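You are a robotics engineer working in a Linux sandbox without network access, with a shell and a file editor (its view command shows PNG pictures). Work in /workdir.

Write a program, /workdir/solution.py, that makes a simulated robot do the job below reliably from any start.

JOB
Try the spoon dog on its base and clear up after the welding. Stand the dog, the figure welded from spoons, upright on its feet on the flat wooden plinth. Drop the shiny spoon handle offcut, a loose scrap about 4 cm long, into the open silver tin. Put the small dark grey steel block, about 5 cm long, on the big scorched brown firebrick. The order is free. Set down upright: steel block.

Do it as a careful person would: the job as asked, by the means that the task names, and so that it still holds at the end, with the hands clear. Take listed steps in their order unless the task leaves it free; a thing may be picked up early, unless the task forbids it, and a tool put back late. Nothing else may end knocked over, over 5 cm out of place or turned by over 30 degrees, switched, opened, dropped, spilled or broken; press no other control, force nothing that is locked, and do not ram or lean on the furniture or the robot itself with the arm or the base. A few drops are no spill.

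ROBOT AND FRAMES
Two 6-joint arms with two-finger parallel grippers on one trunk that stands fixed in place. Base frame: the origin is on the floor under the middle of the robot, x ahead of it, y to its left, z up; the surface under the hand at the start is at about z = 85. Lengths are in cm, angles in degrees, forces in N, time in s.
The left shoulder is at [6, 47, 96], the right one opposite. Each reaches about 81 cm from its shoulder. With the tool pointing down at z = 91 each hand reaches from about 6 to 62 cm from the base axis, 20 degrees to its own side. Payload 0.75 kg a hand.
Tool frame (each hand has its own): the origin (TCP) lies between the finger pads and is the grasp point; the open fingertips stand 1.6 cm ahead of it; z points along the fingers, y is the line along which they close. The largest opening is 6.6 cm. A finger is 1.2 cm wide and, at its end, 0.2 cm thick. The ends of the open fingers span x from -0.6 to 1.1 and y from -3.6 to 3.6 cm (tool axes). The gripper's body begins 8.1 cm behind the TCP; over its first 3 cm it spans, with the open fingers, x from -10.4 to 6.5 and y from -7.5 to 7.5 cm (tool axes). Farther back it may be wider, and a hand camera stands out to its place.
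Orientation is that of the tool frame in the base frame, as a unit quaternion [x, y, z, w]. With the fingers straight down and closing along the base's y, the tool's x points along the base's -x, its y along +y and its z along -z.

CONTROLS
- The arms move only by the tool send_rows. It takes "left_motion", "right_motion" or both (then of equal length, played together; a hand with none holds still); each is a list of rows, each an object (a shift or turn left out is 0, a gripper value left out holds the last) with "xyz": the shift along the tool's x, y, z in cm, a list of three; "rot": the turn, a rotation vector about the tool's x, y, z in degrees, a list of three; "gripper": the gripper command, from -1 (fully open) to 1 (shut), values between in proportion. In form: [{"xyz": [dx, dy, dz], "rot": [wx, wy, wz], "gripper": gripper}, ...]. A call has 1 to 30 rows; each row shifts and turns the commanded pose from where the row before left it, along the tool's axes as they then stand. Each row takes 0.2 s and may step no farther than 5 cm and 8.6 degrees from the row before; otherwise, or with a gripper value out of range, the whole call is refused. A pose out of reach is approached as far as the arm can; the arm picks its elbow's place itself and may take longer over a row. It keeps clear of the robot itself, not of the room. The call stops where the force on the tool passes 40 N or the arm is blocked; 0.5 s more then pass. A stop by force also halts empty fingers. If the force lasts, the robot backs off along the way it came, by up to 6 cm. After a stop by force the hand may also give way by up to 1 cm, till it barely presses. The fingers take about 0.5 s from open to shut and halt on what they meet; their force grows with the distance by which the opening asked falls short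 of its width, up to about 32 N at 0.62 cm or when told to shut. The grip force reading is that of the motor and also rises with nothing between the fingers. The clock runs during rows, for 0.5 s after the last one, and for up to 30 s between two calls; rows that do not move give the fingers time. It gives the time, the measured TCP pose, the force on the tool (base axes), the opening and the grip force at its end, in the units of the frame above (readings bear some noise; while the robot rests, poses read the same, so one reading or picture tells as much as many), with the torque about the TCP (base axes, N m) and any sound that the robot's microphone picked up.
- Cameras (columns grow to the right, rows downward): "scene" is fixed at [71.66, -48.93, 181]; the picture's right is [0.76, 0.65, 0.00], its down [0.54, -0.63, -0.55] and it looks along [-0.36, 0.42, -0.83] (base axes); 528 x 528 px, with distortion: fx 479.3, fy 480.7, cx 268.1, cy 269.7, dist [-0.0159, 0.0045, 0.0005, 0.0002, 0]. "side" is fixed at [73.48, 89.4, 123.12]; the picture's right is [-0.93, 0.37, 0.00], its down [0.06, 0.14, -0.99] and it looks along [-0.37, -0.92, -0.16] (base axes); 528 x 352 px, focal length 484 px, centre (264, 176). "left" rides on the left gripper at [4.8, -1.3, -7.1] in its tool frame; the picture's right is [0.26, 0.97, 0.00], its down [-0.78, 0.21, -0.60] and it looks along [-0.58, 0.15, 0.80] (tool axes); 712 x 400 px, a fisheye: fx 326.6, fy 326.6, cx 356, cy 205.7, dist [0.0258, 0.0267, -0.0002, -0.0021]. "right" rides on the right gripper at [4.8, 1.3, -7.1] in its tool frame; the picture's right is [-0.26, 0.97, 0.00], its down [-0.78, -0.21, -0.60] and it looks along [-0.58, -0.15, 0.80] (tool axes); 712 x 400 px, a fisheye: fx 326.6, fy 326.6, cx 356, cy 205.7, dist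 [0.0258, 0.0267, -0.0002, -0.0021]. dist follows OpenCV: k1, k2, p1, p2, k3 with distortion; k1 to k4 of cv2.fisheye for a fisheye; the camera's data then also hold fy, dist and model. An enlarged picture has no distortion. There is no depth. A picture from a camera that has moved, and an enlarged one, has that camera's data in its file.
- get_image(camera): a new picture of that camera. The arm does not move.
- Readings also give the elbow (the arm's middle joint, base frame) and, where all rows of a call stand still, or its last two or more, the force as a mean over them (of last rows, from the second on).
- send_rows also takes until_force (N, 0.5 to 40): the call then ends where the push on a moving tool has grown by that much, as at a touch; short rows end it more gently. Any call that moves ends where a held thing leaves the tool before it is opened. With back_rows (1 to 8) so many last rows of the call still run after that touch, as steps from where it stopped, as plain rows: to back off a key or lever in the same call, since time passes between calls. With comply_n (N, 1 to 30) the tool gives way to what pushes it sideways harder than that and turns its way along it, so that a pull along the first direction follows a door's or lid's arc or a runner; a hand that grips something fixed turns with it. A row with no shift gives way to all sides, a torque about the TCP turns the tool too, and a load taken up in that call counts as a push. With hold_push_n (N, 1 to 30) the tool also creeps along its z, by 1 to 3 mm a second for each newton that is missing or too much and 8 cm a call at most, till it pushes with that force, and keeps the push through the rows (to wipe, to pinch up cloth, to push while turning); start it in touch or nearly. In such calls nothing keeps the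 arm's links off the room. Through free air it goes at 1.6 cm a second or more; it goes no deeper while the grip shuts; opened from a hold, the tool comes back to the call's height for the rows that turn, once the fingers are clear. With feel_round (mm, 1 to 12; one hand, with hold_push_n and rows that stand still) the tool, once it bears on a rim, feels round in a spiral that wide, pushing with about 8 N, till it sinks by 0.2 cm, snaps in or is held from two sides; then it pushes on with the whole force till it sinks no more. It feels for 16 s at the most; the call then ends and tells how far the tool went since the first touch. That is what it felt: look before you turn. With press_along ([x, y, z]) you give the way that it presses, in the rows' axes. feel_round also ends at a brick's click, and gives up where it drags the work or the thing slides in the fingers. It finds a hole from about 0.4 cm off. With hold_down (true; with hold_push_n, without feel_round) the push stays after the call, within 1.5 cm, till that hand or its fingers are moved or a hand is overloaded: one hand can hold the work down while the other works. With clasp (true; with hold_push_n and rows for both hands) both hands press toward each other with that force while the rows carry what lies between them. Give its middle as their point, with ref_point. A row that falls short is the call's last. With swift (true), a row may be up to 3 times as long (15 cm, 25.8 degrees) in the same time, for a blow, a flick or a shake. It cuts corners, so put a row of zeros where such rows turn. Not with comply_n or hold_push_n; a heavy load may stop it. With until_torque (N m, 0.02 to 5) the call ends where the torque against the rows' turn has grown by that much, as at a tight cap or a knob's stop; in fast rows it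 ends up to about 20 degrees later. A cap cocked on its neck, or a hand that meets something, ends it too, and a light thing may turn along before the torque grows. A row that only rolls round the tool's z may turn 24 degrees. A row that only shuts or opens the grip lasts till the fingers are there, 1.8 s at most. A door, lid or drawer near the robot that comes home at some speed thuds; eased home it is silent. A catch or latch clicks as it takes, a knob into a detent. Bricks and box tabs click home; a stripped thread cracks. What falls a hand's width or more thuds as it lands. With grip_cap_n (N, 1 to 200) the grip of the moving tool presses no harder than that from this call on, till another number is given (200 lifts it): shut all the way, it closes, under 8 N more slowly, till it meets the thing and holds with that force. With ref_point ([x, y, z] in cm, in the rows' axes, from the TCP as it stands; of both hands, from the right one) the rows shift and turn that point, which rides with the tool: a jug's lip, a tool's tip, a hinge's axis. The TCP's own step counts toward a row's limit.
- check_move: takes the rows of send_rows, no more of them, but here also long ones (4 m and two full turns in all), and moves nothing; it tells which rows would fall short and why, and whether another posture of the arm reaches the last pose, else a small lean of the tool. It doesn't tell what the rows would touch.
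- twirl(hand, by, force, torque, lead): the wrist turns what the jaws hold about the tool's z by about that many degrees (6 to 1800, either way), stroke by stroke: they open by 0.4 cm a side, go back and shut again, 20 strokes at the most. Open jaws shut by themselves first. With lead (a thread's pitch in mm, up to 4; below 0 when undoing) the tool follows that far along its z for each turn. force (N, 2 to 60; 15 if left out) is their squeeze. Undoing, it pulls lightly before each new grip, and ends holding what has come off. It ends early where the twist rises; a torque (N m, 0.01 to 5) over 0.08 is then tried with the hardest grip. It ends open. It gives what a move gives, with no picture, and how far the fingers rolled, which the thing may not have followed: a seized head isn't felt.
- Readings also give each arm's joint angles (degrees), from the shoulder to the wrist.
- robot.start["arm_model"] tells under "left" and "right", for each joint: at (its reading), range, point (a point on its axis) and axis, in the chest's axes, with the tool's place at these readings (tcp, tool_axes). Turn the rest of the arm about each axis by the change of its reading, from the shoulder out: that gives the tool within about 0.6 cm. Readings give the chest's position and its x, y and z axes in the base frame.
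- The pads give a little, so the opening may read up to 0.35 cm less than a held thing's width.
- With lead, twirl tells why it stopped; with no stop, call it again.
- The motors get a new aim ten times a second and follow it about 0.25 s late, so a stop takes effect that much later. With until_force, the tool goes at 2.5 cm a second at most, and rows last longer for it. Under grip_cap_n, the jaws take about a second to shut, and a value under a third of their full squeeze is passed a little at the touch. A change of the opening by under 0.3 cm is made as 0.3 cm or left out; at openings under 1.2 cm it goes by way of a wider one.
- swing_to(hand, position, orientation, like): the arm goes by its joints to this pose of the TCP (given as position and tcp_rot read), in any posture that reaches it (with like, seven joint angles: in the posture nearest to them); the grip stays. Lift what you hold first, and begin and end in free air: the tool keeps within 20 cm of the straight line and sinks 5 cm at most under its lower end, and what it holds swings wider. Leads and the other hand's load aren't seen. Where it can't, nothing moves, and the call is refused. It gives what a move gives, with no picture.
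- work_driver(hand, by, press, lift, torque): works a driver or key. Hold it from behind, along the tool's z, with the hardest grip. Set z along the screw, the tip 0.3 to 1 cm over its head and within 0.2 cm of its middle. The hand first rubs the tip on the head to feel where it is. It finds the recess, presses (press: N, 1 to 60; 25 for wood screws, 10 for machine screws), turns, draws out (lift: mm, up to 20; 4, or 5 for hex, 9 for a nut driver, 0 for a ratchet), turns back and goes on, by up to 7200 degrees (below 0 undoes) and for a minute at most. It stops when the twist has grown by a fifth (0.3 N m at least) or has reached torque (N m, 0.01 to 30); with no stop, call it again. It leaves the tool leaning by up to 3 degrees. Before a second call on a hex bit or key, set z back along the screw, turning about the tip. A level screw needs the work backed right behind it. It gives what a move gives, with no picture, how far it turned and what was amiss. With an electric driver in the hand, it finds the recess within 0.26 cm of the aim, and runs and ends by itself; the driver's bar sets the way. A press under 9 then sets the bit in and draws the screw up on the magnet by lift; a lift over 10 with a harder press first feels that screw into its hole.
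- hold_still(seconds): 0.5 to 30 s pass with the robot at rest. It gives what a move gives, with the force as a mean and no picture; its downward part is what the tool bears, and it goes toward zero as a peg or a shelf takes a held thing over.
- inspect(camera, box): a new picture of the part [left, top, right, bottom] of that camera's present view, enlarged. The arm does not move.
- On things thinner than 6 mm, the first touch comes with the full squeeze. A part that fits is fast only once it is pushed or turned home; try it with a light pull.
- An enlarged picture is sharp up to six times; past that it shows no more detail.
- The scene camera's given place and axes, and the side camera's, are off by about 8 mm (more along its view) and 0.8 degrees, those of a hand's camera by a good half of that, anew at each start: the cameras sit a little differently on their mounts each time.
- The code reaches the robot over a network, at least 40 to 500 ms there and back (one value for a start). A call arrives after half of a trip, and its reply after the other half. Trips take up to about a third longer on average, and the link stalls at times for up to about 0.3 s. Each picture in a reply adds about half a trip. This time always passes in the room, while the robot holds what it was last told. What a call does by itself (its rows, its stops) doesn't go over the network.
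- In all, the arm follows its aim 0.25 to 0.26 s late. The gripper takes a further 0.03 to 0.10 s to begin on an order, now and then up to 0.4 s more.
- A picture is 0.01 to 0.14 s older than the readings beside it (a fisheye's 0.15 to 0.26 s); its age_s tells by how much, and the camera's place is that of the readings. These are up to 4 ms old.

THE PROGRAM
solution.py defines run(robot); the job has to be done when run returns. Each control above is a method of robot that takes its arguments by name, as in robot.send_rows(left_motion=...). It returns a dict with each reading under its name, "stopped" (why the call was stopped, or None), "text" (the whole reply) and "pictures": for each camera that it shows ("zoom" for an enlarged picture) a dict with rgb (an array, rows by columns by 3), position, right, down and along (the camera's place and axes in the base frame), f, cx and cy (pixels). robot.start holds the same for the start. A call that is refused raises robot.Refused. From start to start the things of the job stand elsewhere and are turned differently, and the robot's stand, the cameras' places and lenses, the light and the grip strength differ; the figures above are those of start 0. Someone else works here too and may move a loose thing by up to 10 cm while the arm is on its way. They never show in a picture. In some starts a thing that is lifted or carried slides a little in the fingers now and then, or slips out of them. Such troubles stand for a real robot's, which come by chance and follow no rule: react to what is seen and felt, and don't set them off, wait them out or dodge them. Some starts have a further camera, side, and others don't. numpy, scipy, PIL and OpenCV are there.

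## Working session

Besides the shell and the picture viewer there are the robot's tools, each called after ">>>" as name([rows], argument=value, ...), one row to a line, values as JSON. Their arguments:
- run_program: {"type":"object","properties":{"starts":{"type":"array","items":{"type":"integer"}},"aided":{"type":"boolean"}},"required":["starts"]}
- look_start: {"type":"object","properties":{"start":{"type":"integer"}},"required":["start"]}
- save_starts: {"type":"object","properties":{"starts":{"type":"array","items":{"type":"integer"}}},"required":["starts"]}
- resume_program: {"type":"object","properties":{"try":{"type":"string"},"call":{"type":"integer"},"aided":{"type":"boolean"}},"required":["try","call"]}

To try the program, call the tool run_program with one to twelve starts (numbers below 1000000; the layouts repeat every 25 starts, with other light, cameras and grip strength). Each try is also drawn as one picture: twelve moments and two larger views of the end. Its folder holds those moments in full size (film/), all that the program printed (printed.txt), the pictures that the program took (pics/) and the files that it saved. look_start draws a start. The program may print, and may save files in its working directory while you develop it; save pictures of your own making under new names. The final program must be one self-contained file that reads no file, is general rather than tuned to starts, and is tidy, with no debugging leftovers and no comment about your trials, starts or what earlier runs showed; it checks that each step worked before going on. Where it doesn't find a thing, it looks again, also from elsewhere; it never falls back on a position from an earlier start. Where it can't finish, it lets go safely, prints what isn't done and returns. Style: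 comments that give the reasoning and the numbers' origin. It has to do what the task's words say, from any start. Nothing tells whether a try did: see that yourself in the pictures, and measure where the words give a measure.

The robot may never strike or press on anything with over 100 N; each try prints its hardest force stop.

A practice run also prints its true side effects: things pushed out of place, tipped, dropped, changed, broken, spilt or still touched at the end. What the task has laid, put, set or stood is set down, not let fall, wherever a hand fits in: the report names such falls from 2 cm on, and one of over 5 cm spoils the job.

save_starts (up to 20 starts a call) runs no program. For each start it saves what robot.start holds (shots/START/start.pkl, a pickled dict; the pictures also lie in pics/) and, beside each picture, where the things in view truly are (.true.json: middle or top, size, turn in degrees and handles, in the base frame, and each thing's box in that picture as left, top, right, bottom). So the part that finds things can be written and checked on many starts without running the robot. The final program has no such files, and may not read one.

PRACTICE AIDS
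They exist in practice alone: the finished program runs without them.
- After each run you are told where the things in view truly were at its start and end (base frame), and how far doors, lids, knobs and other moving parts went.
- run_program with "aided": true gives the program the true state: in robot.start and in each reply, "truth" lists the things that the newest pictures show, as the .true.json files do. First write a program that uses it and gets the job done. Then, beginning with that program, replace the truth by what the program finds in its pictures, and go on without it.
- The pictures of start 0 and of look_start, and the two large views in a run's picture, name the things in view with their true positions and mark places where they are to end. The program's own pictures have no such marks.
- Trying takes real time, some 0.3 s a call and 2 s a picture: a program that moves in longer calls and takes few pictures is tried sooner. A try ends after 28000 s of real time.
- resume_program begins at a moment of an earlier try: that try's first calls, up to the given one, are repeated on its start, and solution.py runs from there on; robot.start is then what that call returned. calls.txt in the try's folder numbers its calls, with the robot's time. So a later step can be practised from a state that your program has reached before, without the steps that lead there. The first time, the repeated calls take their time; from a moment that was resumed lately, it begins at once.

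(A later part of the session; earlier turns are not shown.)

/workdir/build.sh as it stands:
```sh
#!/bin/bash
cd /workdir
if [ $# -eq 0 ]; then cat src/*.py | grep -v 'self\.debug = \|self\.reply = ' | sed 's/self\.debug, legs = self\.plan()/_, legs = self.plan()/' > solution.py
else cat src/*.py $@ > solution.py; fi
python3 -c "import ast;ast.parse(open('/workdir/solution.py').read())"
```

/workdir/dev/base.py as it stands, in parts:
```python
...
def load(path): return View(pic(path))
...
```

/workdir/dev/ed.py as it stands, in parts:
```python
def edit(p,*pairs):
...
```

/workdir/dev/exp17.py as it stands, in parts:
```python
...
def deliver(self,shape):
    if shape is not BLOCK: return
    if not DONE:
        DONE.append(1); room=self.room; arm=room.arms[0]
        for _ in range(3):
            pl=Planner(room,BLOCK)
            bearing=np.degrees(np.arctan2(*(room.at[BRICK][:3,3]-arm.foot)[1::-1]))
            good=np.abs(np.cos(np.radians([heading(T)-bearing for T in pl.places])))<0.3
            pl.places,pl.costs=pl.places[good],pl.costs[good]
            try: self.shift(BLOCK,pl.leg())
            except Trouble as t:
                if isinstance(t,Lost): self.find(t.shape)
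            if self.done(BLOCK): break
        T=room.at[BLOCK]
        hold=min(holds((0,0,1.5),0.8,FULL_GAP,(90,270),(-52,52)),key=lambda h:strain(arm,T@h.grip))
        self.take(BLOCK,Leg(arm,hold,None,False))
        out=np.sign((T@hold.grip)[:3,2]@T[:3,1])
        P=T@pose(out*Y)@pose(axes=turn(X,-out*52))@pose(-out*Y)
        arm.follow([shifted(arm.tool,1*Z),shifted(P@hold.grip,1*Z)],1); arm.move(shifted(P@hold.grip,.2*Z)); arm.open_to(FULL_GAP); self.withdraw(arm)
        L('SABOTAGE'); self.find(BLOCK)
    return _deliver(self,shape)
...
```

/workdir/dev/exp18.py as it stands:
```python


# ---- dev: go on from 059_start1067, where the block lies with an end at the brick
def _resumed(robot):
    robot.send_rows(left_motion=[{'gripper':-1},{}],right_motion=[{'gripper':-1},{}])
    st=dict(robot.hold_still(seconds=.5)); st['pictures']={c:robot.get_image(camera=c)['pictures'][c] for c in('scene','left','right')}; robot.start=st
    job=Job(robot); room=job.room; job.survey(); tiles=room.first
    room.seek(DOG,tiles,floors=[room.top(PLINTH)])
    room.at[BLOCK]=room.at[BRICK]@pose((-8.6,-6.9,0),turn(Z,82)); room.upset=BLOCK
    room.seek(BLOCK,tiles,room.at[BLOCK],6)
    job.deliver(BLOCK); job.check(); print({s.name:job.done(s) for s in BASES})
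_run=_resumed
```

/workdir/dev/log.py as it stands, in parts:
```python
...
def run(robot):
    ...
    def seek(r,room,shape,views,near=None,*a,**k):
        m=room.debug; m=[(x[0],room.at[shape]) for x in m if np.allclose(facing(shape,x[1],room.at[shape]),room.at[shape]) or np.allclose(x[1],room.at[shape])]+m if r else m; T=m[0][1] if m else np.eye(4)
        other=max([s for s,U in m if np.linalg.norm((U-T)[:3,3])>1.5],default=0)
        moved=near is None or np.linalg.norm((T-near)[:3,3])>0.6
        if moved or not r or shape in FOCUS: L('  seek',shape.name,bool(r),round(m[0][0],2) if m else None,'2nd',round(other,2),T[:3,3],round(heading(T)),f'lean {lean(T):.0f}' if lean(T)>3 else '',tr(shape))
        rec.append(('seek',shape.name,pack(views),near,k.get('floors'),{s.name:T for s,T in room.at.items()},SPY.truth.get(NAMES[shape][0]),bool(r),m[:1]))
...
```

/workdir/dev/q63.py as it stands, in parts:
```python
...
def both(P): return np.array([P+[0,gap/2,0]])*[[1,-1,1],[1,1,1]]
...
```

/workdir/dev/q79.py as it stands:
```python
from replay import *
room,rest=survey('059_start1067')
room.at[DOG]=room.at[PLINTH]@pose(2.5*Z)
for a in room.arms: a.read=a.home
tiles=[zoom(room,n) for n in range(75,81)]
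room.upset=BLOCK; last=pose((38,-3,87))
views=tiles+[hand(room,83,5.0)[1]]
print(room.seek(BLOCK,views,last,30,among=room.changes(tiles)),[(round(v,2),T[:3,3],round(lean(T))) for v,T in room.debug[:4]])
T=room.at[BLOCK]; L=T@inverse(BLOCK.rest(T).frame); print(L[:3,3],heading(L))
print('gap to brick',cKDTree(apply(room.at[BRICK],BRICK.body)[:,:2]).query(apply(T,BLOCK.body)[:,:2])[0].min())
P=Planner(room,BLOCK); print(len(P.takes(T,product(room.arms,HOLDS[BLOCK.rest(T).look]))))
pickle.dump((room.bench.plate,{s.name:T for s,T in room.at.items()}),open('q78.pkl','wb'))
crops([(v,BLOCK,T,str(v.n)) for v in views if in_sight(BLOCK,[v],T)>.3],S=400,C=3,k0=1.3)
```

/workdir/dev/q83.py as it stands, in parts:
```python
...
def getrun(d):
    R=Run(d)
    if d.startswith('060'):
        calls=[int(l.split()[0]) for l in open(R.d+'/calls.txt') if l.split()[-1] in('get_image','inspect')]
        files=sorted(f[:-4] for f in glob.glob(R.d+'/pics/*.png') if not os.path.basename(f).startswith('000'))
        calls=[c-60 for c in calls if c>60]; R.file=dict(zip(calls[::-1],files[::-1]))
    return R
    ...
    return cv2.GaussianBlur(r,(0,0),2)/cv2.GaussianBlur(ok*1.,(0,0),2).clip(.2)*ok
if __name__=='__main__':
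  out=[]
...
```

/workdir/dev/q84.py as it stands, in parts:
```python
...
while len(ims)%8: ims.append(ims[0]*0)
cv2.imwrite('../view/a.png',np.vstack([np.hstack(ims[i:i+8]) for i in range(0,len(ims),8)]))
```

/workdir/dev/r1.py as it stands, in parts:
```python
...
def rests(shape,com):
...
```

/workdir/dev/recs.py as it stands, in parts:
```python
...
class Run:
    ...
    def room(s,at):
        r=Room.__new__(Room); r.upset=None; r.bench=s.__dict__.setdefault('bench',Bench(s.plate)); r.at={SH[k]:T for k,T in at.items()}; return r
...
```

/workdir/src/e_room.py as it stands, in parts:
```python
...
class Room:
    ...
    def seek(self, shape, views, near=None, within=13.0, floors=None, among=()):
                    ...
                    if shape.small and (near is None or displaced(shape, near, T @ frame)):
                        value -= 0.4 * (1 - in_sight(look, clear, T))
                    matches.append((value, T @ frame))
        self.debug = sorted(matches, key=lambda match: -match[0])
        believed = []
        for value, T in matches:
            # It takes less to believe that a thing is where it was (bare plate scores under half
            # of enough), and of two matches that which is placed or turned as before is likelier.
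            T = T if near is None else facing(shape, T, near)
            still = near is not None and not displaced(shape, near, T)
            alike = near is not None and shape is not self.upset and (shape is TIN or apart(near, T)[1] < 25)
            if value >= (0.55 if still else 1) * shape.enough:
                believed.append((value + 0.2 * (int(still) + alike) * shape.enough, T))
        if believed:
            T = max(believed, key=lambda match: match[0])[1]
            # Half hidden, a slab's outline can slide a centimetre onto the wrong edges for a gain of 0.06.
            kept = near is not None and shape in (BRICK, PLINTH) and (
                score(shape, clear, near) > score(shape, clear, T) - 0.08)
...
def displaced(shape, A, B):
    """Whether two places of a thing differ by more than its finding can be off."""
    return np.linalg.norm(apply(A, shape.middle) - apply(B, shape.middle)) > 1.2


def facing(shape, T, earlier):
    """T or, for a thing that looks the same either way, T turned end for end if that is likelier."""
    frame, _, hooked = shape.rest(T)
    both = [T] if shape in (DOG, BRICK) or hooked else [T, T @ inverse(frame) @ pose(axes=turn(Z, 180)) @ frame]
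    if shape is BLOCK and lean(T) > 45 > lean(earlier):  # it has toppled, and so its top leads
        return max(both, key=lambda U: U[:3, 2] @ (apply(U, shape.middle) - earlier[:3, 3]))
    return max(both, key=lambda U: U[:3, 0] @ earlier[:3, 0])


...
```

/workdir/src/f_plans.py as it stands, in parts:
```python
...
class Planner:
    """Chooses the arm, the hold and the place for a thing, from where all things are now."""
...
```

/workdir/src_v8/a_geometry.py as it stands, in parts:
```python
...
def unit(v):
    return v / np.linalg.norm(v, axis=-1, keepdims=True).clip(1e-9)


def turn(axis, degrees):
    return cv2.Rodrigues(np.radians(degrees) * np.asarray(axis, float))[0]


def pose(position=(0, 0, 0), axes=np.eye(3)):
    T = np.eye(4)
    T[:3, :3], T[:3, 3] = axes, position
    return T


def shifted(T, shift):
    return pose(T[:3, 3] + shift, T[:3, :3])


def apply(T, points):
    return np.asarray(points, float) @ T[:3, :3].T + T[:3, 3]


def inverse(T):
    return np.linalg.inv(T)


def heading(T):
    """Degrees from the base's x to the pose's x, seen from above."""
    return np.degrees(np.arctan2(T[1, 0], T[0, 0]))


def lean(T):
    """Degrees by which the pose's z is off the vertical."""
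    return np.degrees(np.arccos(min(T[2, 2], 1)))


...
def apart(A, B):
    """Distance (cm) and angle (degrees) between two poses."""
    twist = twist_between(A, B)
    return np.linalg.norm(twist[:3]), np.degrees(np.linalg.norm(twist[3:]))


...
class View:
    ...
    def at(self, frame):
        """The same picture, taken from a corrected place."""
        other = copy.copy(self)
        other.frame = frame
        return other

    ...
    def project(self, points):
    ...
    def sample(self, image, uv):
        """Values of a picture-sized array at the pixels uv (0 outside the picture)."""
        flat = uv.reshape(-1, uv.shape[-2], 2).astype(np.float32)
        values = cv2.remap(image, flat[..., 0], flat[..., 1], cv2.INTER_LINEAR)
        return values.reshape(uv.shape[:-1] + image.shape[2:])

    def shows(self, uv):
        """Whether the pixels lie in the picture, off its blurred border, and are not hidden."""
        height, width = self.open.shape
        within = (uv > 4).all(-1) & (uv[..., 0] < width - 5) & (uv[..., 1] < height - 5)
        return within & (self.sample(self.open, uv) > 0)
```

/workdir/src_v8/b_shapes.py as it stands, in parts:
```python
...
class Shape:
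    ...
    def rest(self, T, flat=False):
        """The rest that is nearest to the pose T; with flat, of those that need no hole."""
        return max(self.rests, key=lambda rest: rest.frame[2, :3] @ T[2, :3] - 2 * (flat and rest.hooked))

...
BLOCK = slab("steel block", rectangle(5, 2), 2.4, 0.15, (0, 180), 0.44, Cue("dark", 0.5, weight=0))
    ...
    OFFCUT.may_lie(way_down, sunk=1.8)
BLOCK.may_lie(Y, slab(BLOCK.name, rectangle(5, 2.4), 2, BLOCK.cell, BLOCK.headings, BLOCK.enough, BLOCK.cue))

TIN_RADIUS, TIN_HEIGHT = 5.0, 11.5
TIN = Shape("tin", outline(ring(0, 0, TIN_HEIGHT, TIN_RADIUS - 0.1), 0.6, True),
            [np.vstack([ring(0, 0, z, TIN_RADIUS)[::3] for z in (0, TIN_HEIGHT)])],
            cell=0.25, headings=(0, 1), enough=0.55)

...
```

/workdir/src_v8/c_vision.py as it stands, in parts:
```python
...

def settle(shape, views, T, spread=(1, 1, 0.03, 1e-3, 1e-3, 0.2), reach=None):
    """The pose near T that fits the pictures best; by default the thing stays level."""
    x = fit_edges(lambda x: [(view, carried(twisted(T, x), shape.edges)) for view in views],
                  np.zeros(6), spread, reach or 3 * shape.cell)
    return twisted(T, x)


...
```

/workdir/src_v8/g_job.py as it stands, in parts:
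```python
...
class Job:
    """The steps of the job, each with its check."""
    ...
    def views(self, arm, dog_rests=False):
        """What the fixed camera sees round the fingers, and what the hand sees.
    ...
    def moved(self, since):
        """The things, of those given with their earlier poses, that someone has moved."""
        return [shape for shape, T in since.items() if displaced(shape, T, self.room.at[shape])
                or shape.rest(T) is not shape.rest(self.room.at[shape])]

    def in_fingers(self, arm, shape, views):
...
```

View /workdir/view/a.png

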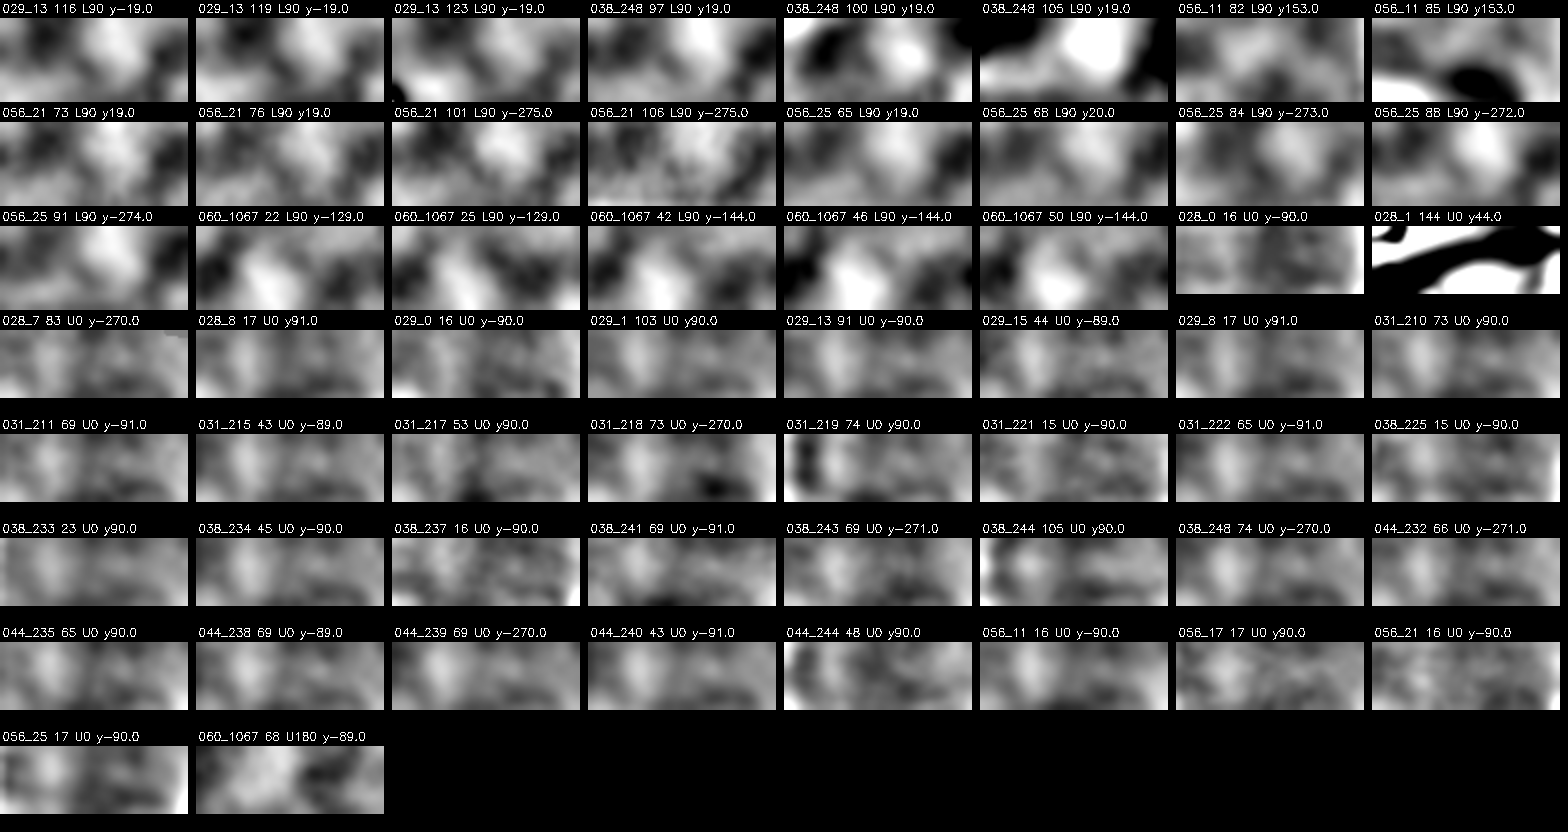

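```bash
cd /workdir/dev; cat > q85.py <<'E'
from q83 import *
xs,zs=np.arange(-2.25+.05,2.25,.1),np.arange(2.2-.05,.2,-.1)
def side(v,T,s):
    G=np.stack(np.broadcast_arrays(-s*xs,s*1.0,zs[:,None]),-1); P=apply(T,G.reshape(-1,3)).reshape(G.shape); uv=v.project(P)
    to=v.eye-P.mean((0,1)); cos=unit(to)@T[:3,1]*s
    return v.sample(v.tone,uv)[...,0],v.shows(uv),cos,v.focal[0]/np.linalg.norm(to)
if __name__=='__main__':
  out=[]
  for d in sorted(os.path.basename(d) for d in glob.glob('/workdir/runs/0*')):
    if int(d[:3])<26 or d[:3] in('033','034','035','036','037') or not os.path.exists('/workdir/runs/'+d+'/rec.pkl'): continue
    try: R=getrun(d)
    except Exception: continue
    done=set()
    for r in R.rec:
        if r[0]=='seek' and r[1]=='steel block' and r[7] and r[6]:
            T=r[5]['steel block']; lying=lean(T)>45
            if np.linalg.norm(apply(R.W,r[6]['centre'])-apply(T,(0,0,1.2)))>.6 or abs(r[6]['tilt']-90*lying)>5: continue
            if not lying and np.cos(np.radians(heading(T)-r[6]['yaw']-90))<0: T=T@pose(axes=turn(Z,180))
            try: views=R.views([p for p in r[2] if p[0] not in done])
            except KeyError: continue
            for v in views:
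                done.add(v.n)
                for s in (-1,) if lying else (-1,1):
                    g,ok,cos,res=side(v,T,s)
                    if cos>.35 and ok.mean()>.98: out.append(dict(run=d,n=v.n,lying=lying,s=s,g=g,cos=cos,res=res,kind=v.kind))
  pickle.dump(out,open('q85.pkl','wb')); print(len(out),sum(o['lying'] for o in out))
E
timeout 560 python3 q85.py; cat > q86.py <<'E'
from q83 import *
out=pickle.load(open('q85.pkl','rb'))
def fl(g):
    y,x=np.meshgrid(np.linspace(-1,1,g.shape[0]),np.linspace(-1,1,g.shape[1]),indexing='ij'); A=np.stack([x**0,x,y],-1).reshape(-1,3)
    return g-(A@np.linalg.lstsq(A,g.ravel(),rcond=None)[0]).reshape(g.shape)
ims=[]
def put(g,l):
    im=cv2.resize((128+cv2.GaussianBlur(g,(0,0),.8)*1200).clip(0,255).astype(np.uint8),None,fx=4,fy=4); c=np.zeros((100,190),np.uint8); c[18:98,:180]=im
    cv2.putText(c,l,(2,12),0,.38,255,1); ims.append(c)
if __name__=='__main__':
  for s in(-1,1):
    for kind in('hand','zoom'):
        G=[fl(o['g']) for o in out if not o['lying'] and o['s']==s and o['kind']==kind]
        put(np.median(G,0),f'{s} {kind} {len(G)}')
  for o in out:
    if o['lying']: put(fl(o['g']),f"{o['run'][:3]}_{o['run'][9:]} {o['n']} {o['kind'][0]} {o['res']:.0f} {o['cos']:.1f}")
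  ims=ims[:88]
  while len(ims)%8: ims.append(ims[0]*0)
  cv2.imwrite('../view/a.png',np.vstack([np.hstack(ims[i:i+8]) for i in range(0,len(ims),8)]))
E
python3 q86.py
```

```text
560 39
```

View /workdir/view/a.png

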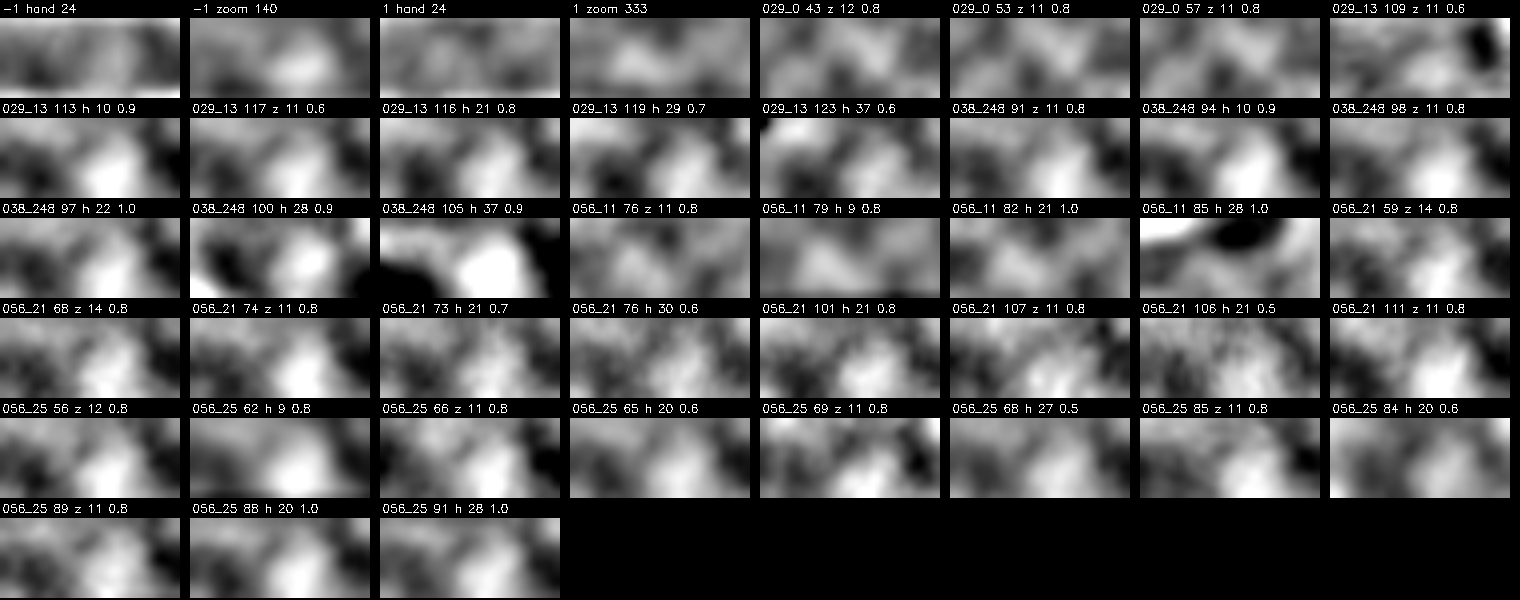

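```bash
cd /workdir/dev; cat > q87.py <<'E'
from q86 import *
L=[o for o in out if o['lying']]
A=np.median([fl(o['g']) for o in L if o['run'] in('029_start13','038_start248','056_start21','056_start25')],0)
B=np.mean([fl(o['g']) for o in L if o['run']=='056_start11' and o['n']<85]+[fl(o['g'])[::-1,::-1] for o in L if o['run']=='029_start0']+[np.median([fl(o['g']) for o in out if not o['lying'] and o['s']==1 and o['kind']=='zoom'],0)]*3,0)
for size in ((9,4),(11,5),(15,5)):
    def vec(g):
        g=fl(cv2.resize(g.astype(np.float32),size,interpolation=cv2.INTER_AREA)); return g/np.linalg.norm(g)
    q=lambda g:np.round(9*(g-g.min())/np.ptp(g)).astype(int)
    a,b=q(vec(A)),q(vec(B)); print([''.join(map(str,r)) for r in a],[''.join(map(str,r)) for r in b],fl(A).std(),fl(B).std())
    Ts=[vec(t) for t in (a,b,a[::-1,::-1],b[::-1,::-1])]
    print(np.array([[(s*t).sum() for t in Ts] for s in Ts[:2]]))
    if size==(9,4):
      for o in L:
        c=np.array([(vec(o['g'])*t).sum() for t in Ts]); print(o['run'],o['n'],o['kind'],c,round(c[:2].max()-c[2:].max(),2),round(fl(o['g']).std(),3))
    m=np.array([(lambda c:c[:2].max()-c[2:].max())(np.array([(vec(o['g'])*t).sum() for t in Ts])) for o in out if not o['lying']])
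    print('upright sides: right',(m>0).mean(),'wrong by >0.2',(m<-.2).mean())
E
python3 q87.py
```

```text
['566545324', '334446621', '212478720', '411479752'] ['664201465', '236723664', '238975334', '324564014'] 0.04806698035331349 0.028637813669400863
[[ 1.    0.03  0.39 -0.  ]
 [ 0.03  1.   -0.   -0.3 ]]
029_start0 43 zoom [ 0.13 -0.33  0.15  0.95] -0.83 0.03
029_start0 53 zoom [ 0.16 -0.34  0.16  0.92] -0.76 0.03
029_start0 57 zoom [ 0.02 -0.33  0.11  0.96] -0.94 0.031
029_start13 109 zoom [ 0.78 -0.08  0.47 -0.03] 0.32 0.041
029_start13 113 hand [0.99 0.03 0.39 0.01] 0.6 0.056
029_start13 117 zoom [ 0.99  0.06  0.41 -0.02] 0.58 0.048
029_start13 116 hand [ 0.93 -0.03  0.2   0.01] 0.73 0.049
029_start13 119 hand [ 0.77 -0.06  0.06 -0.05] 0.71 0.049
029_start13 123 hand [ 0.71 -0.13  0.26 -0.1 ] 0.46 0.047
038_start248 91 zoom [0.99 0.03 0.42 0.02] 0.56 0.048
038_start248 94 hand [0.99 0.05 0.4  0.03] 0.59 0.057
038_start248 98 zoom [ 0.99  0.02  0.43 -0.  ] 0.55 0.052
038_start248 97 hand [ 0.98 -0.05  0.38  0.03] 0.61 0.053
038_start248 100 hand [ 0.63 -0.11 -0.09  0.2 ] 0.43 0.062
038_start248 105 hand [0.86 0.11 0.27 0.09] 0.58 0.087
056_start11 76 zoom [ 0.02  0.94 -0.02 -0.42] 0.96 0.031
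056_start11 79 hand [ 0.01  0.97  0.04 -0.29] 0.93 0.033
056_start11 82 hand [ 0.1   0.96  0.07 -0.33] 0.88 0.036
056_start11 85 hand [ 0.06  0.56 -0.13 -0.54] 0.69 0.064
056_start21 59 zoom [0.99 0.06 0.39 0.01] 0.61 0.051
056_start21 68 zoom [0.99 0.06 0.37 0.04] 0.61 0.051
056_start21 74 zoom [ 0.97 -0.03  0.38  0.11] 0.59 0.055
056_start21 73 hand [ 0.96 -0.03  0.24  0.03] 0.72 0.046
056_start21 76 hand [ 0.94  0.06  0.25 -0.04] 0.69 0.041
056_start21 101 hand [ 0.93  0.03  0.22 -0.05] 0.71 0.048
056_start21 107 zoom [ 0.92  0.08  0.59 -0.13] 0.34 0.049
056_start21 106 hand [ 0.97  0.08  0.41 -0.07] 0.56 0.045
056_start21 111 zoom [ 0.97  0.11  0.49 -0.02] 0.48 0.06
056_start25 56 zoom [0.99 0.09 0.43 0.01] 0.56 0.053
056_start25 62 hand [0.97 0.07 0.45 0.05] 0.52 0.055
056_start25 66 zoom [0.91 0.05 0.56 0.09] 0.34 0.059
056_start25 65 hand [0.99 0.04 0.41 0.03] 0.59 0.046
056_start25 69 zoom [ 0.86  0.13  0.29 -0.25] 0.57 0.05
056_start25 68 hand [ 0.99  0.04  0.33 -0.  ] 0.65 0.043
056_start25 85 zoom [0.96 0.   0.39 0.04] 0.57 0.051
056_start25 84 hand [ 0.65 -0.07 -0.17  0.01] 0.64 0.04
056_start25 89 zoom [0.98 0.03 0.35 0.07] 0.63 0.049
056_start25 88 hand [0.98 0.08 0.37 0.  ] 0.61 0.051
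056_start25 91 hand [ 0.95  0.14  0.27 -0.04] 0.68 0.047
upright sides: right 0.9616122840690979 wrong by >0.2 0.026871401151631478
['66665444225', '44554456312', '22243578510', '21124798520', '42124798643'] ['65532003565', '34565115664', '12598545544', '22689864135', '32445652025'] 0.04806698035331349 0.028637813669400863
[[ 1.    0.05  0.37  0.08]
 [ 0.05  1.    0.08 -0.31]]
upright sides: right 0.9596928982725528 wrong by >0.2 0.026871401151631478
['666665544543235', '445565445664123', '222244457885200', '221123578986310', '441123579986533'] ['756532200244564', '334566411356654', '123589754554444', '223688886531245', '323444565410235'] 0.04806698035331349 0.028637813669400863
[[ 1.    0.05  0.36  0.1 ]
 [ 0.05  1.    0.1  -0.26]]
upright sides: right 0.9596928982725528 wrong by >0.2 0.02495201535508637
```

```bash
cd /workdir && cat > /tmp/e.py <<'E'
import sys; sys.path.insert(0,'/workdir/dev')
from ed import edit
edit('src/b_shapes.py',
('''BLOCK.enough, BLOCK.cue))
''','''BLOCK.enough, BLOCK.cue))
# The block's top and foot have the same outline, but each long side has a faint mottle of its own. Here
# they are in squares of 5 mm, seen from outside with the top up, from 0 to 9 (about a sixth lighter).
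MOTTLES = np.array([[list(row) for row in side.split()] for side in (
    "566545324 334446621 212478720 411479752", "664201465 236723664 238975334 324564014")], float)
'''))
edit('src/c_vision.py',
('''def settle(shape, views, T,''','''def mottle(views, T):
    """How like one of its long sides the block looks from above as it lies at T: 1 at best, 0 if unseen."""
    xs, zs = np.linspace(-2.2, 2.2, 45), np.linspace(2.15, 0.25, 20)
    side = apply(T, np.stack(np.broadcast_arrays(xs, -1.0, zs[:, None]), -1))
    ramps = np.c_[np.ones(36), np.indices((4, 9)).reshape(2, -1).T]

    def pattern(grey):  # the steel's sheen lays a ramp over it
        return unit(grey.ravel() - ramps @ np.linalg.lstsq(ramps, grey.ravel(), rcond=None)[0])

    seen = [view.sample(view.tone, view.project(side))[..., 0].reshape(4, 5, 9, 5).mean((1, 3))
            for view in views if view.shows(view.project(side)).all()]
    return max((pattern(grey) @ pattern(known) for grey in seen for known in MOTTLES), default=0)


def settle(shape, views, T,'''))
edit('src/e_room.py',
('''facing(shape, T, near)
''','''facing(shape, T, near, clear)
'''),
('''def facing(shape, T, earlier):''','''def facing(shape, T, earlier, views):'''),
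('''    if shape is BLOCK and lean(T) > 45 > lean(earlier):  # it has toppled, and so its top leads
        return max(both, key=lambda U: U[:3, 2] @ (apply(U, shape.middle) - earlier[:3, 3]))
''','''    if shape is BLOCK and lean(T) > 45:
        likeness = [mottle(views, U) for U in both]  # 0.6 to 1 the right way round, and 0.3 less the other
        if max(likeness) > 0.6 and np.ptp(likeness) > 0.25:
            return both[np.argmax(likeness)]
        if lean(earlier) < 45:  # it has just toppled, and so its top most likely leads
            return max(both, key=lambda U: U[:3, 2] @ (apply(U, shape.middle) - earlier[:3, 3]))
'''))
edit('src/g_job.py',
('''        """The things, of those given with their earlier poses, that someone has moved."""
        return [shape for shape, T in since.items() if displaced(shape, T, self.room.at[shape])
                or shape.rest(T) is not shape.rest(self.room.at[shape])]
''','''        """The things, of those given with their earlier poses, that prove to lie elsewhere or another way."""
        now = self.room.at
        return [shape for shape, T in since.items() if displaced(shape, T, now[shape])
                or shape.rest(T) is not shape.rest(now[shape]) or apart(T, now[shape])[1] > 120]
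'''))
edit('dev/log.py',("facing(shape,x[1],room.at[shape])","facing(shape,x[1],room.at[shape],())"))
E
python3 /tmp/e.py; grep -n "facing(" src/*.py; grep -n "def unit" -A4 src/a_geometry.py; grep -n "def sample" -A10 src/a_geometry.py; sed -n '/def seek/,/return bool(believed)/p' src/e_room.py | tail -22
```

```text
src/e_room.py:156:            T = T if near is None else facing(shape, T, near, clear)
src/e_room.py:306:def facing(shape, T, earlier, views):
30:def unit(v):
31-    return v / np.linalg.norm(v, axis=-1, keepdims=True).clip(1e-9)
32-
33-
34-def turn(axis, degrees):
147:    def sample(self, image, uv):
148-        """Values of a picture-sized array at the pixels uv (0 outside the picture)."""
149-        flat = uv.reshape(-1, uv.shape[-2], 2).astype(np.float32)
150-        values = cv2.remap(image, flat[..., 0], flat[..., 1], cv2.INTER_LINEAR)
151-        return values.reshape(uv.shape[:-1] + image.shape[2:])
152-
153-    def shows(self, uv):
154-        """Whether the pixels lie in the picture, off its blurred border, and are not hidden."""
155-        height, width = self.open.shape
156-        within = (uv > 4).all(-1) & (uv[..., 0] < width - 5) & (uv[..., 1] < height - 5)
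157-        return within & (self.sample(self.open, uv) > 0)
                    # Half of a small outline fits many a corner as well (0.6) as the whole fits the thing.
                    # So at a new place a hidden half costs 0.2, which puts such a match under enough.
                    if shape.small and (near is None or displaced(shape, near, T @ frame)):
                        value -= 0.4 * (1 - in_sight(look, clear, T))
                    matches.append((value, T @ frame))
        self.debug = sorted(matches, key=lambda match: -match[0])
        believed = []
        for value, T in matches:
            # It takes less to believe that a thing is where it was (bare plate scores under half
            # of enough), and of two matches that which is placed or turned as before is likelier.
            T = T if near is None else facing(shape, T, near, clear)
            still = near is not None and not displaced(shape, near, T)
            alike = near is not None and shape is not self.upset and (shape is TIN or apart(near, T)[1] < 25)
            if value >= (0.55 if still else 1) * shape.enough:
                believed.append((value + 0.2 * (int(still) + alike) * shape.enough, T))
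        if believed:
            T = max(believed, key=lambda match: match[0])[1]
            # Half hidden, a slab's outline can slide a centimetre onto the wrong edges for a gain of 0.06.
            kept = near is not None and shape in (BRICK, PLINTH) and (
                score(shape, clear, near) > score(shape, clear, T) - 0.08)
            self.at[shape] = near if kept else T
        return bool(believed)
```

```bash
cd /workdir/dev && python3 q79.py && cat > q88.py <<'E'
from q83 import *
for d in ('029_start0','029_start13','038_start248','056_start11','056_start21','056_start25','060_start1067'):
    R=getrun(d); res=[]
    for r in R.rec:
        if r[0]=='seek' and r[1]=='steel block' and r[7] and lean(r[5]['steel block'])>45:
            T=r[5]['steel block']; views=R.views(r[2]); F=BLOCK.rests[1].frame; U=T@inverse(F)@pose(axes=turn(Z,180))@F
            res.append(f'{mottle(views,T):.2f}/{mottle(views,U):.2f}')
    print(d,*res)
E
python3 q88.py; cd ..; cat > dev/exp19.py <<'E'


# ---- dev: after exp17's toppling the history is made misleading, and the first hold has to be across
_find=Job.find
def find(self,shape):
    if shape is BLOCK and DONE==[1] and 'SAB' in FLAG:
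        DONE.append(2); T=self.room.at[BLOCK]; self.room.at[BLOCK]=shifted(T,4.4*FLAG['SAB']*T[:3,1])
    return _find(self,shape)
Job.find=find
FLAG={}
_takes=Planner.takes
def takes(self,place,ways):
    if len(DONE)==2 and place is self.room.at[BLOCK]: ways=[w for w in ways if w[1].leaning is None]
    return _takes(self,place,ways)
Planner.takes=takes
_shift=Job.shift
def shift(self,shape,leg):
    if len(DONE)==2: DONE.append(3)
    return _shift(self,shape,leg)
Job.shift=shift
E
sed "s/L('SABOTAGE');/L('SABOTAGE'); FLAG['SAB']=out; room.at[BLOCK]=T;/" dev/exp17.py > dev/exp17b.py; ./build.sh dev/log.py dev/exp18.py
```

```text
True [(np.float64(0.62), array([38.96, -4.53, 87.98]), 89), (np.float64(0.35), array([36.75, -4.17, 87.  ]), 0), (np.float64(0.33), array([38.04, -4.37, 87.  ]), 0), (np.float64(0.33), array([37.71, -4.28, 88.  ]), 90)]
[37.76 -4.36 86.99] -98.32960808350789
gap to brick 0.6315518215694956
72
029_start0 0.13/0.95 0.13/0.95 0.16/0.92 0.02/0.96 0.00/0.00
029_start13 0.78/0.47 0.99/0.46 0.99/0.41 0.77/0.06 0.71/0.26
038_start248 0.99/0.42 0.99/0.42 0.99/0.43 0.63/0.20 0.86/0.27
056_start11 0.94/-0.02 0.97/0.04 0.96/0.07 0.56/-0.13
056_start21 0.99/0.39 0.99/0.37 0.97/0.38 0.94/0.25 0.93/0.22 0.97/0.59 0.97/0.49
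056_start25 0.99/0.43 0.99/0.45 0.99/0.56 0.99/0.33 0.96/0.39 0.98/0.37 0.95/0.27
060_start1067 0.40/0.98 0.38/0.99 -0.01/0.84 0.34/0.98 0.44/0.98 0.41/0.96
```

>>> resume_program(try="059_start1067", call=60, aided=true)

```text
start 1067: the program ran to its end; ended at 377 s after 101 calls; force stops 0; side effects: none; picture: runs/061_start1067/film.png
truly, at the start (base frame, cm): spoon dog middle [48.6, -17.2, 96.2], turned -152.0 degrees; wooden plinth middle [44.1, -40.0, 88.2], turned 7.0 degrees; spoon handle offcut middle [35.4, 4.5, 87.5], turned -112.0 degrees; quench tin middle [72.0, -27.9, 90.7], turned 87.0 degrees; steel block middle [29.8, -6.6, 88.2], turned 152.0 degrees; scorched firebrick middle [46.9, 1.8, 88.5], turned -90.0 degrees; teaspoon middle [36.5, 46.0, 85.4], turned -90.0 degrees; welding plate middle [43.8, -20.3, 86.0], turned -90.0 degrees; bent spoon leg middle [37.9, 31.7, 91.1], turned -80.0 degrees; spoon handle middle [39.1, 57.5, 85.4], turned to 0.0 degrees (shut 0.0, open 90.0); teaspoon middle [44.9, 43.5, 85.4], turned -93.0 degrees; spoon handle middle [44.2, 56.5, 85.4], turned to 0.0 degrees (shut 0.0, open 90.0); teaspoon middle [49.6, 43.0, 85.4], turned -86.0 degrees; spoon handle middle [49.8, 56.5, 85.4], turned to 0.0 degrees (shut 0.0, open 90.0); bent spoon leg middle [42.6, 24.5, 91.1], turned -110.0 degrees; tablespoon middle [39.0, 68.4, 85.5], turned -89.0 degrees
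truly, at the end (base frame, cm): spoon dog middle [45.0, -39.7, 98.7], turned -172.0 degrees; wooden plinth middle [44.1, -40.0, 88.2], turned 7.0 degrees; spoon handle offcut middle [35.4, 4.5, 87.5], turned -112.0 degrees; quench tin middle [72.0, -27.9, 90.7], turned 87.0 degrees; steel block middle [49.0, 2.5, 91.1], turned -155.0 degrees; scorched firebrick middle [46.9, 1.8, 88.5], turned -90.0 degrees; teaspoon middle [36.5, 46.0, 85.4], turned -90.0 degrees; bent spoon leg middle [37.9, 31.7, 91.1], turned -80.0 degrees; spoon handle middle [39.1, 57.5, 85.4], turned to 0.0 degrees (shut 0.0, open 90.0); teaspoon middle [44.9, 43.5, 85.4], turned -93.0 degrees; spoon handle middle [44.2, 56.5, 85.4], turned to 0.0 degrees (shut 0.0, open 90.0); teaspoon middle [49.6, 43.0, 85.4], turned -86.0 degrees; bent spoon leg middle [42.6, 24.5, 91.1], turned -110.0 degrees; tablespoon middle [39.0, 68.4, 85.5], turned -89.0 degrees; spoon handle middle [49.8, 56.5, 85.4], turned to 0.0 degrees (shut 0.0, open 90.0); earth clamp lever middle [31.3, 15.0, 89.8], turned to -1.0 degrees (shut 0.0, open 22.0)
truly, parts that move: spoon handle turns from 0 (shut) to 90 (open) degrees: 0 at the start, 0 to 0 on the way, 0 at the end; spoon handle turns from 0 (shut) to 90 (open) degrees: 0 at the start, 0 to 0 on the way, 0 at the end; spoon handle turns from 0 (shut) to 90 (open) degrees: 0 at the start, 0 to 0 on the way, 0 at the end; earth clamp lever turns from 0 (shut) to 22 (open) degrees: -1 at the start, -1 to -1 on the way, -1 at the end; lamp head turns from 0 (shut) to 60 (open) degrees: 0 at the start, 0 to 0 on the way, 0 at the end; spoon handle turns from 0 (shut) to 90 (open) degrees: 0 at the start, 0 to 0 on the way, 0 at the end
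the steel block is not where it should be
{'spoon dog': np.True_, 'steel block': np.True_, 'offcut': False}
```

```bash
cd /workdir; cut -c1-200 runs/061_start1067/out.txt | sed -n '11,200p'
```

```text
[18]   seek offcut True 0.61 2nd 0.44 [35.11  5.23 87.01] -111  | true [35.4  4.5 87.5] yaw 68 tilt 6
[18]   seek spoon dog True 0.59 2nd 0.21 [ 44.32 -39.04  89.5 ] 7  | true [ 45.  -39.7  98.7] yaw 8 tilt 0
[18]   seek steel block True 0.65 2nd 0.65 [36.59 -4.19 88.01] -98 lean 91 | true [38.2 -5.  88. ] yaw 43 tilt 90
[18] PLAN steel block right dir90 camtail dip0 cost 9.1 RELAY [36.68 -9.44 89.42]
[19]  open [ 24.07 -46.92 114.4 ]
[20] travel left True [ 24.  47. 114.] [49, 51] left 0.3 gap 6.6
[21] travel right True [38. -5. 96.] [60, 65, 61, 63] left 0.4 gap 3.81
[23]   seek steel block True 0.67 2nd 0.67 [36.61 -4.18 87.98] -98 lean 91 | true [38.2 -5.  88. ] yaw 43 tilt 90
[24]  move True left [-0.08 -0.17 -0.07] 0.5
[26]   seek steel block True 0.72 2nd 0.72 [36.6  -4.19 87.99] -98 lean 91 | true [38.2 -5.  88. ] yaw 43 tilt 90
[27]  move True left [ 0.01 -0.02  0.06] 0.1
[30]  shut gap 2.35 22.0
[31]    STOP [] stopped in row 6 (right hand): the held thing left the tool; the commanded pose is now the measured one
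[31] travel right False [37. -9. 91.] [20] left 1.4 gap 0.0
[31] TROUBLE the steel block is not where it should be
[32]  open [36.94 -8.21 91.56]
[34] travel right True [ 24. -47. 114.] [56, 58, 62, 61] left 0.4 gap 3.81
[40]   seek offcut True 0.79 2nd 0.47 [34.88  4.63 87.  ] -105  | true [35.4  4.5 87.5] yaw 68 tilt 6
[40]   seek steel block False 0.39 2nd 0.31 [41.2  -5.01 88.  ] 83 lean 90 | true [38.  -5.3 88. ] yaw 35 tilt 90
[41] travel right True [ 31. -16. 113.] [35, 36] left 0.4 gap 3.81
[42]   seek steel block True 0.5 2nd 0.5 [36.51 -4.36 88.03] -100 lean 90 | true [38.  -5.3 88. ] yaw 35 tilt 90
[42] PLAN steel block right dir90 camhead dip0 cost 9.0 RELAY [35.39 -8.67 89.42]
[43]  open [ 31.2  -15.81 113.14]
[44] travel right True [38. -4. 96.] [28, 32, 32, 27] left 0.1 gap 3.81
[46]   seek steel block True 0.61 2nd 0.61 [36.43 -4.41 87.95] -98 lean 89 | true [38.  -5.3 88. ] yaw 35 tilt 90
[46]   seek offcut True 0.81 2nd 0.41 [35.06  5.29 87.  ] -113  | true [35.4  4.5 87.5] yaw 68 tilt 6
[47]  move True left [0.05 0.04 0.24] 0.3
[49]   seek steel block True 0.58 2nd 0.58 [36.46 -4.39 87.96] -99 lean 89 | true [38.  -5.3 88. ] yaw 35 tilt 90
[50]  move True left [-0.03  0.01 -0.07] 0.3
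[53]  shut gap 2.35 21.3
[54] travel right True [35. -9. 91.] [23] left 0.7 gap 2.35
[56]   in fingers 0.39 [34.3  -8.69 88.3 ] pitch -0.3 roll -89.2 chg [-0.26  0.56  0.2 ] [1.2 1.5 0.5] | true [35.6 -9.9 88.8] yaw 91 tilt 91
[57] travel right True [35. -9. 91.] [1] left 0.1 gap 2.35
[59]   in fingers 0.38 [34.07 -8.71 89.55] pitch 0.1 roll -89.4 chg [ 0.   -0.01 -0.02] [0.3 0.1 0.2] | true [ 35.4 -10.   90.1] yaw 77 tilt 92
[59]   seek offcut True 0.76 2nd 0.4 [34.9   4.64 87.  ] -105  | true [35.4  4.5 87.5] yaw 68 tilt 6
[61]  move True left [0.   0.1  0.03] 0.3
[64]  press left [ 0.04 -0.02  0.52] behind [-0.04  0.02  0.28] gap 2.35 [4.6, 5.8, 11.0]
[65]  relax [35.15 -8.83 89.25] [4.2, 4.7, -1.0]
[66]  open [35.13 -8.85 89.25]
[67]  open [35.15 -8.84 89.27]
[70]   seek steel block True 0.64 2nd 0.64 [33.8  -8.88 87.96] -104 lean 90 | true [35.4 -9.9 88. ] yaw 20 tilt 90
[70] PLAN steel block right az-90 roll-0 tilt-60 cost 3.0 last [47.88  2.86 91.9 ]
[71]  open [35.38 -8.83 96.41]
[72] travel right True [ 39. -10.  96.] [21, 22, 22, 21] left 0.2 gap 6.56
[74]   seek steel block True 0.78 2nd 0.77 [33.76 -8.9  87.92] -103 lean 91 | true [35.4 -9.9 88. ] yaw 20 tilt 90
[75]  move True left [-0.13  0.04 -0.05] 0.3
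[77]   seek steel block True 0.81 2nd 0.8 [33.69 -8.86 87.89] -104 lean 90 | true [35.4 -9.9 88. ] yaw 20 tilt 90
[77]   seek offcut True 0.79 2nd 0.38 [35.06  5.29 87.  ] -113  | true [35.4  4.5 87.5] yaw 68 tilt 6
[78]  move True left [-0.04 -0.04 -0.03] 0.3
[81]  shut gap 4.95 21.8
[83] travel right True [48.  3. 93.] [61, 71, 82] left 0.2 gap 4.95
[85]   in fingers 0.85 [48.11  3.03 91.58] pitch 0.3 roll -19.2 chg [ 0.01 -0.17 -0.02] [ 1.3 -0.2  0.6] | true [48.9  2.5 92.8] yaw -59 tilt 20
[86]  move True left [ 0.19 -0.01 -0.12] 0.6
[87]  press left [-0.25 -0.11  0.01] behind [0.25 0.11 0.59] gap 4.95 [2.3, 4.7, 7.1]
[88]  relax [48.33  3.02 91.94] [-1.0, -2.8, -1.6]
[89]  open [48.28  3.07 91.96]
[90]  open [48.32  3.08 92.  ]
[93]   seek steel block True 0.77 2nd 0.5 [48.59  3.2  89.88] -65  | true [49.   2.5 91.1] yaw -65 tilt 0
[95] travel right True [ 24. -47. 114.] [None, None, None, 69] left 0.2 gap 6.56
[101]   seek steel block True 0.78 2nd 0.29 [48.54  3.21 89.88] -65  | true [49.   2.5 91.1] yaw -65 tilt 0
[101] end t 376.1
```

```bash
cd /workdir; ./build.sh dev/log.py dev/exp17b.py dev/exp19.py
```

```text
(no output)
```

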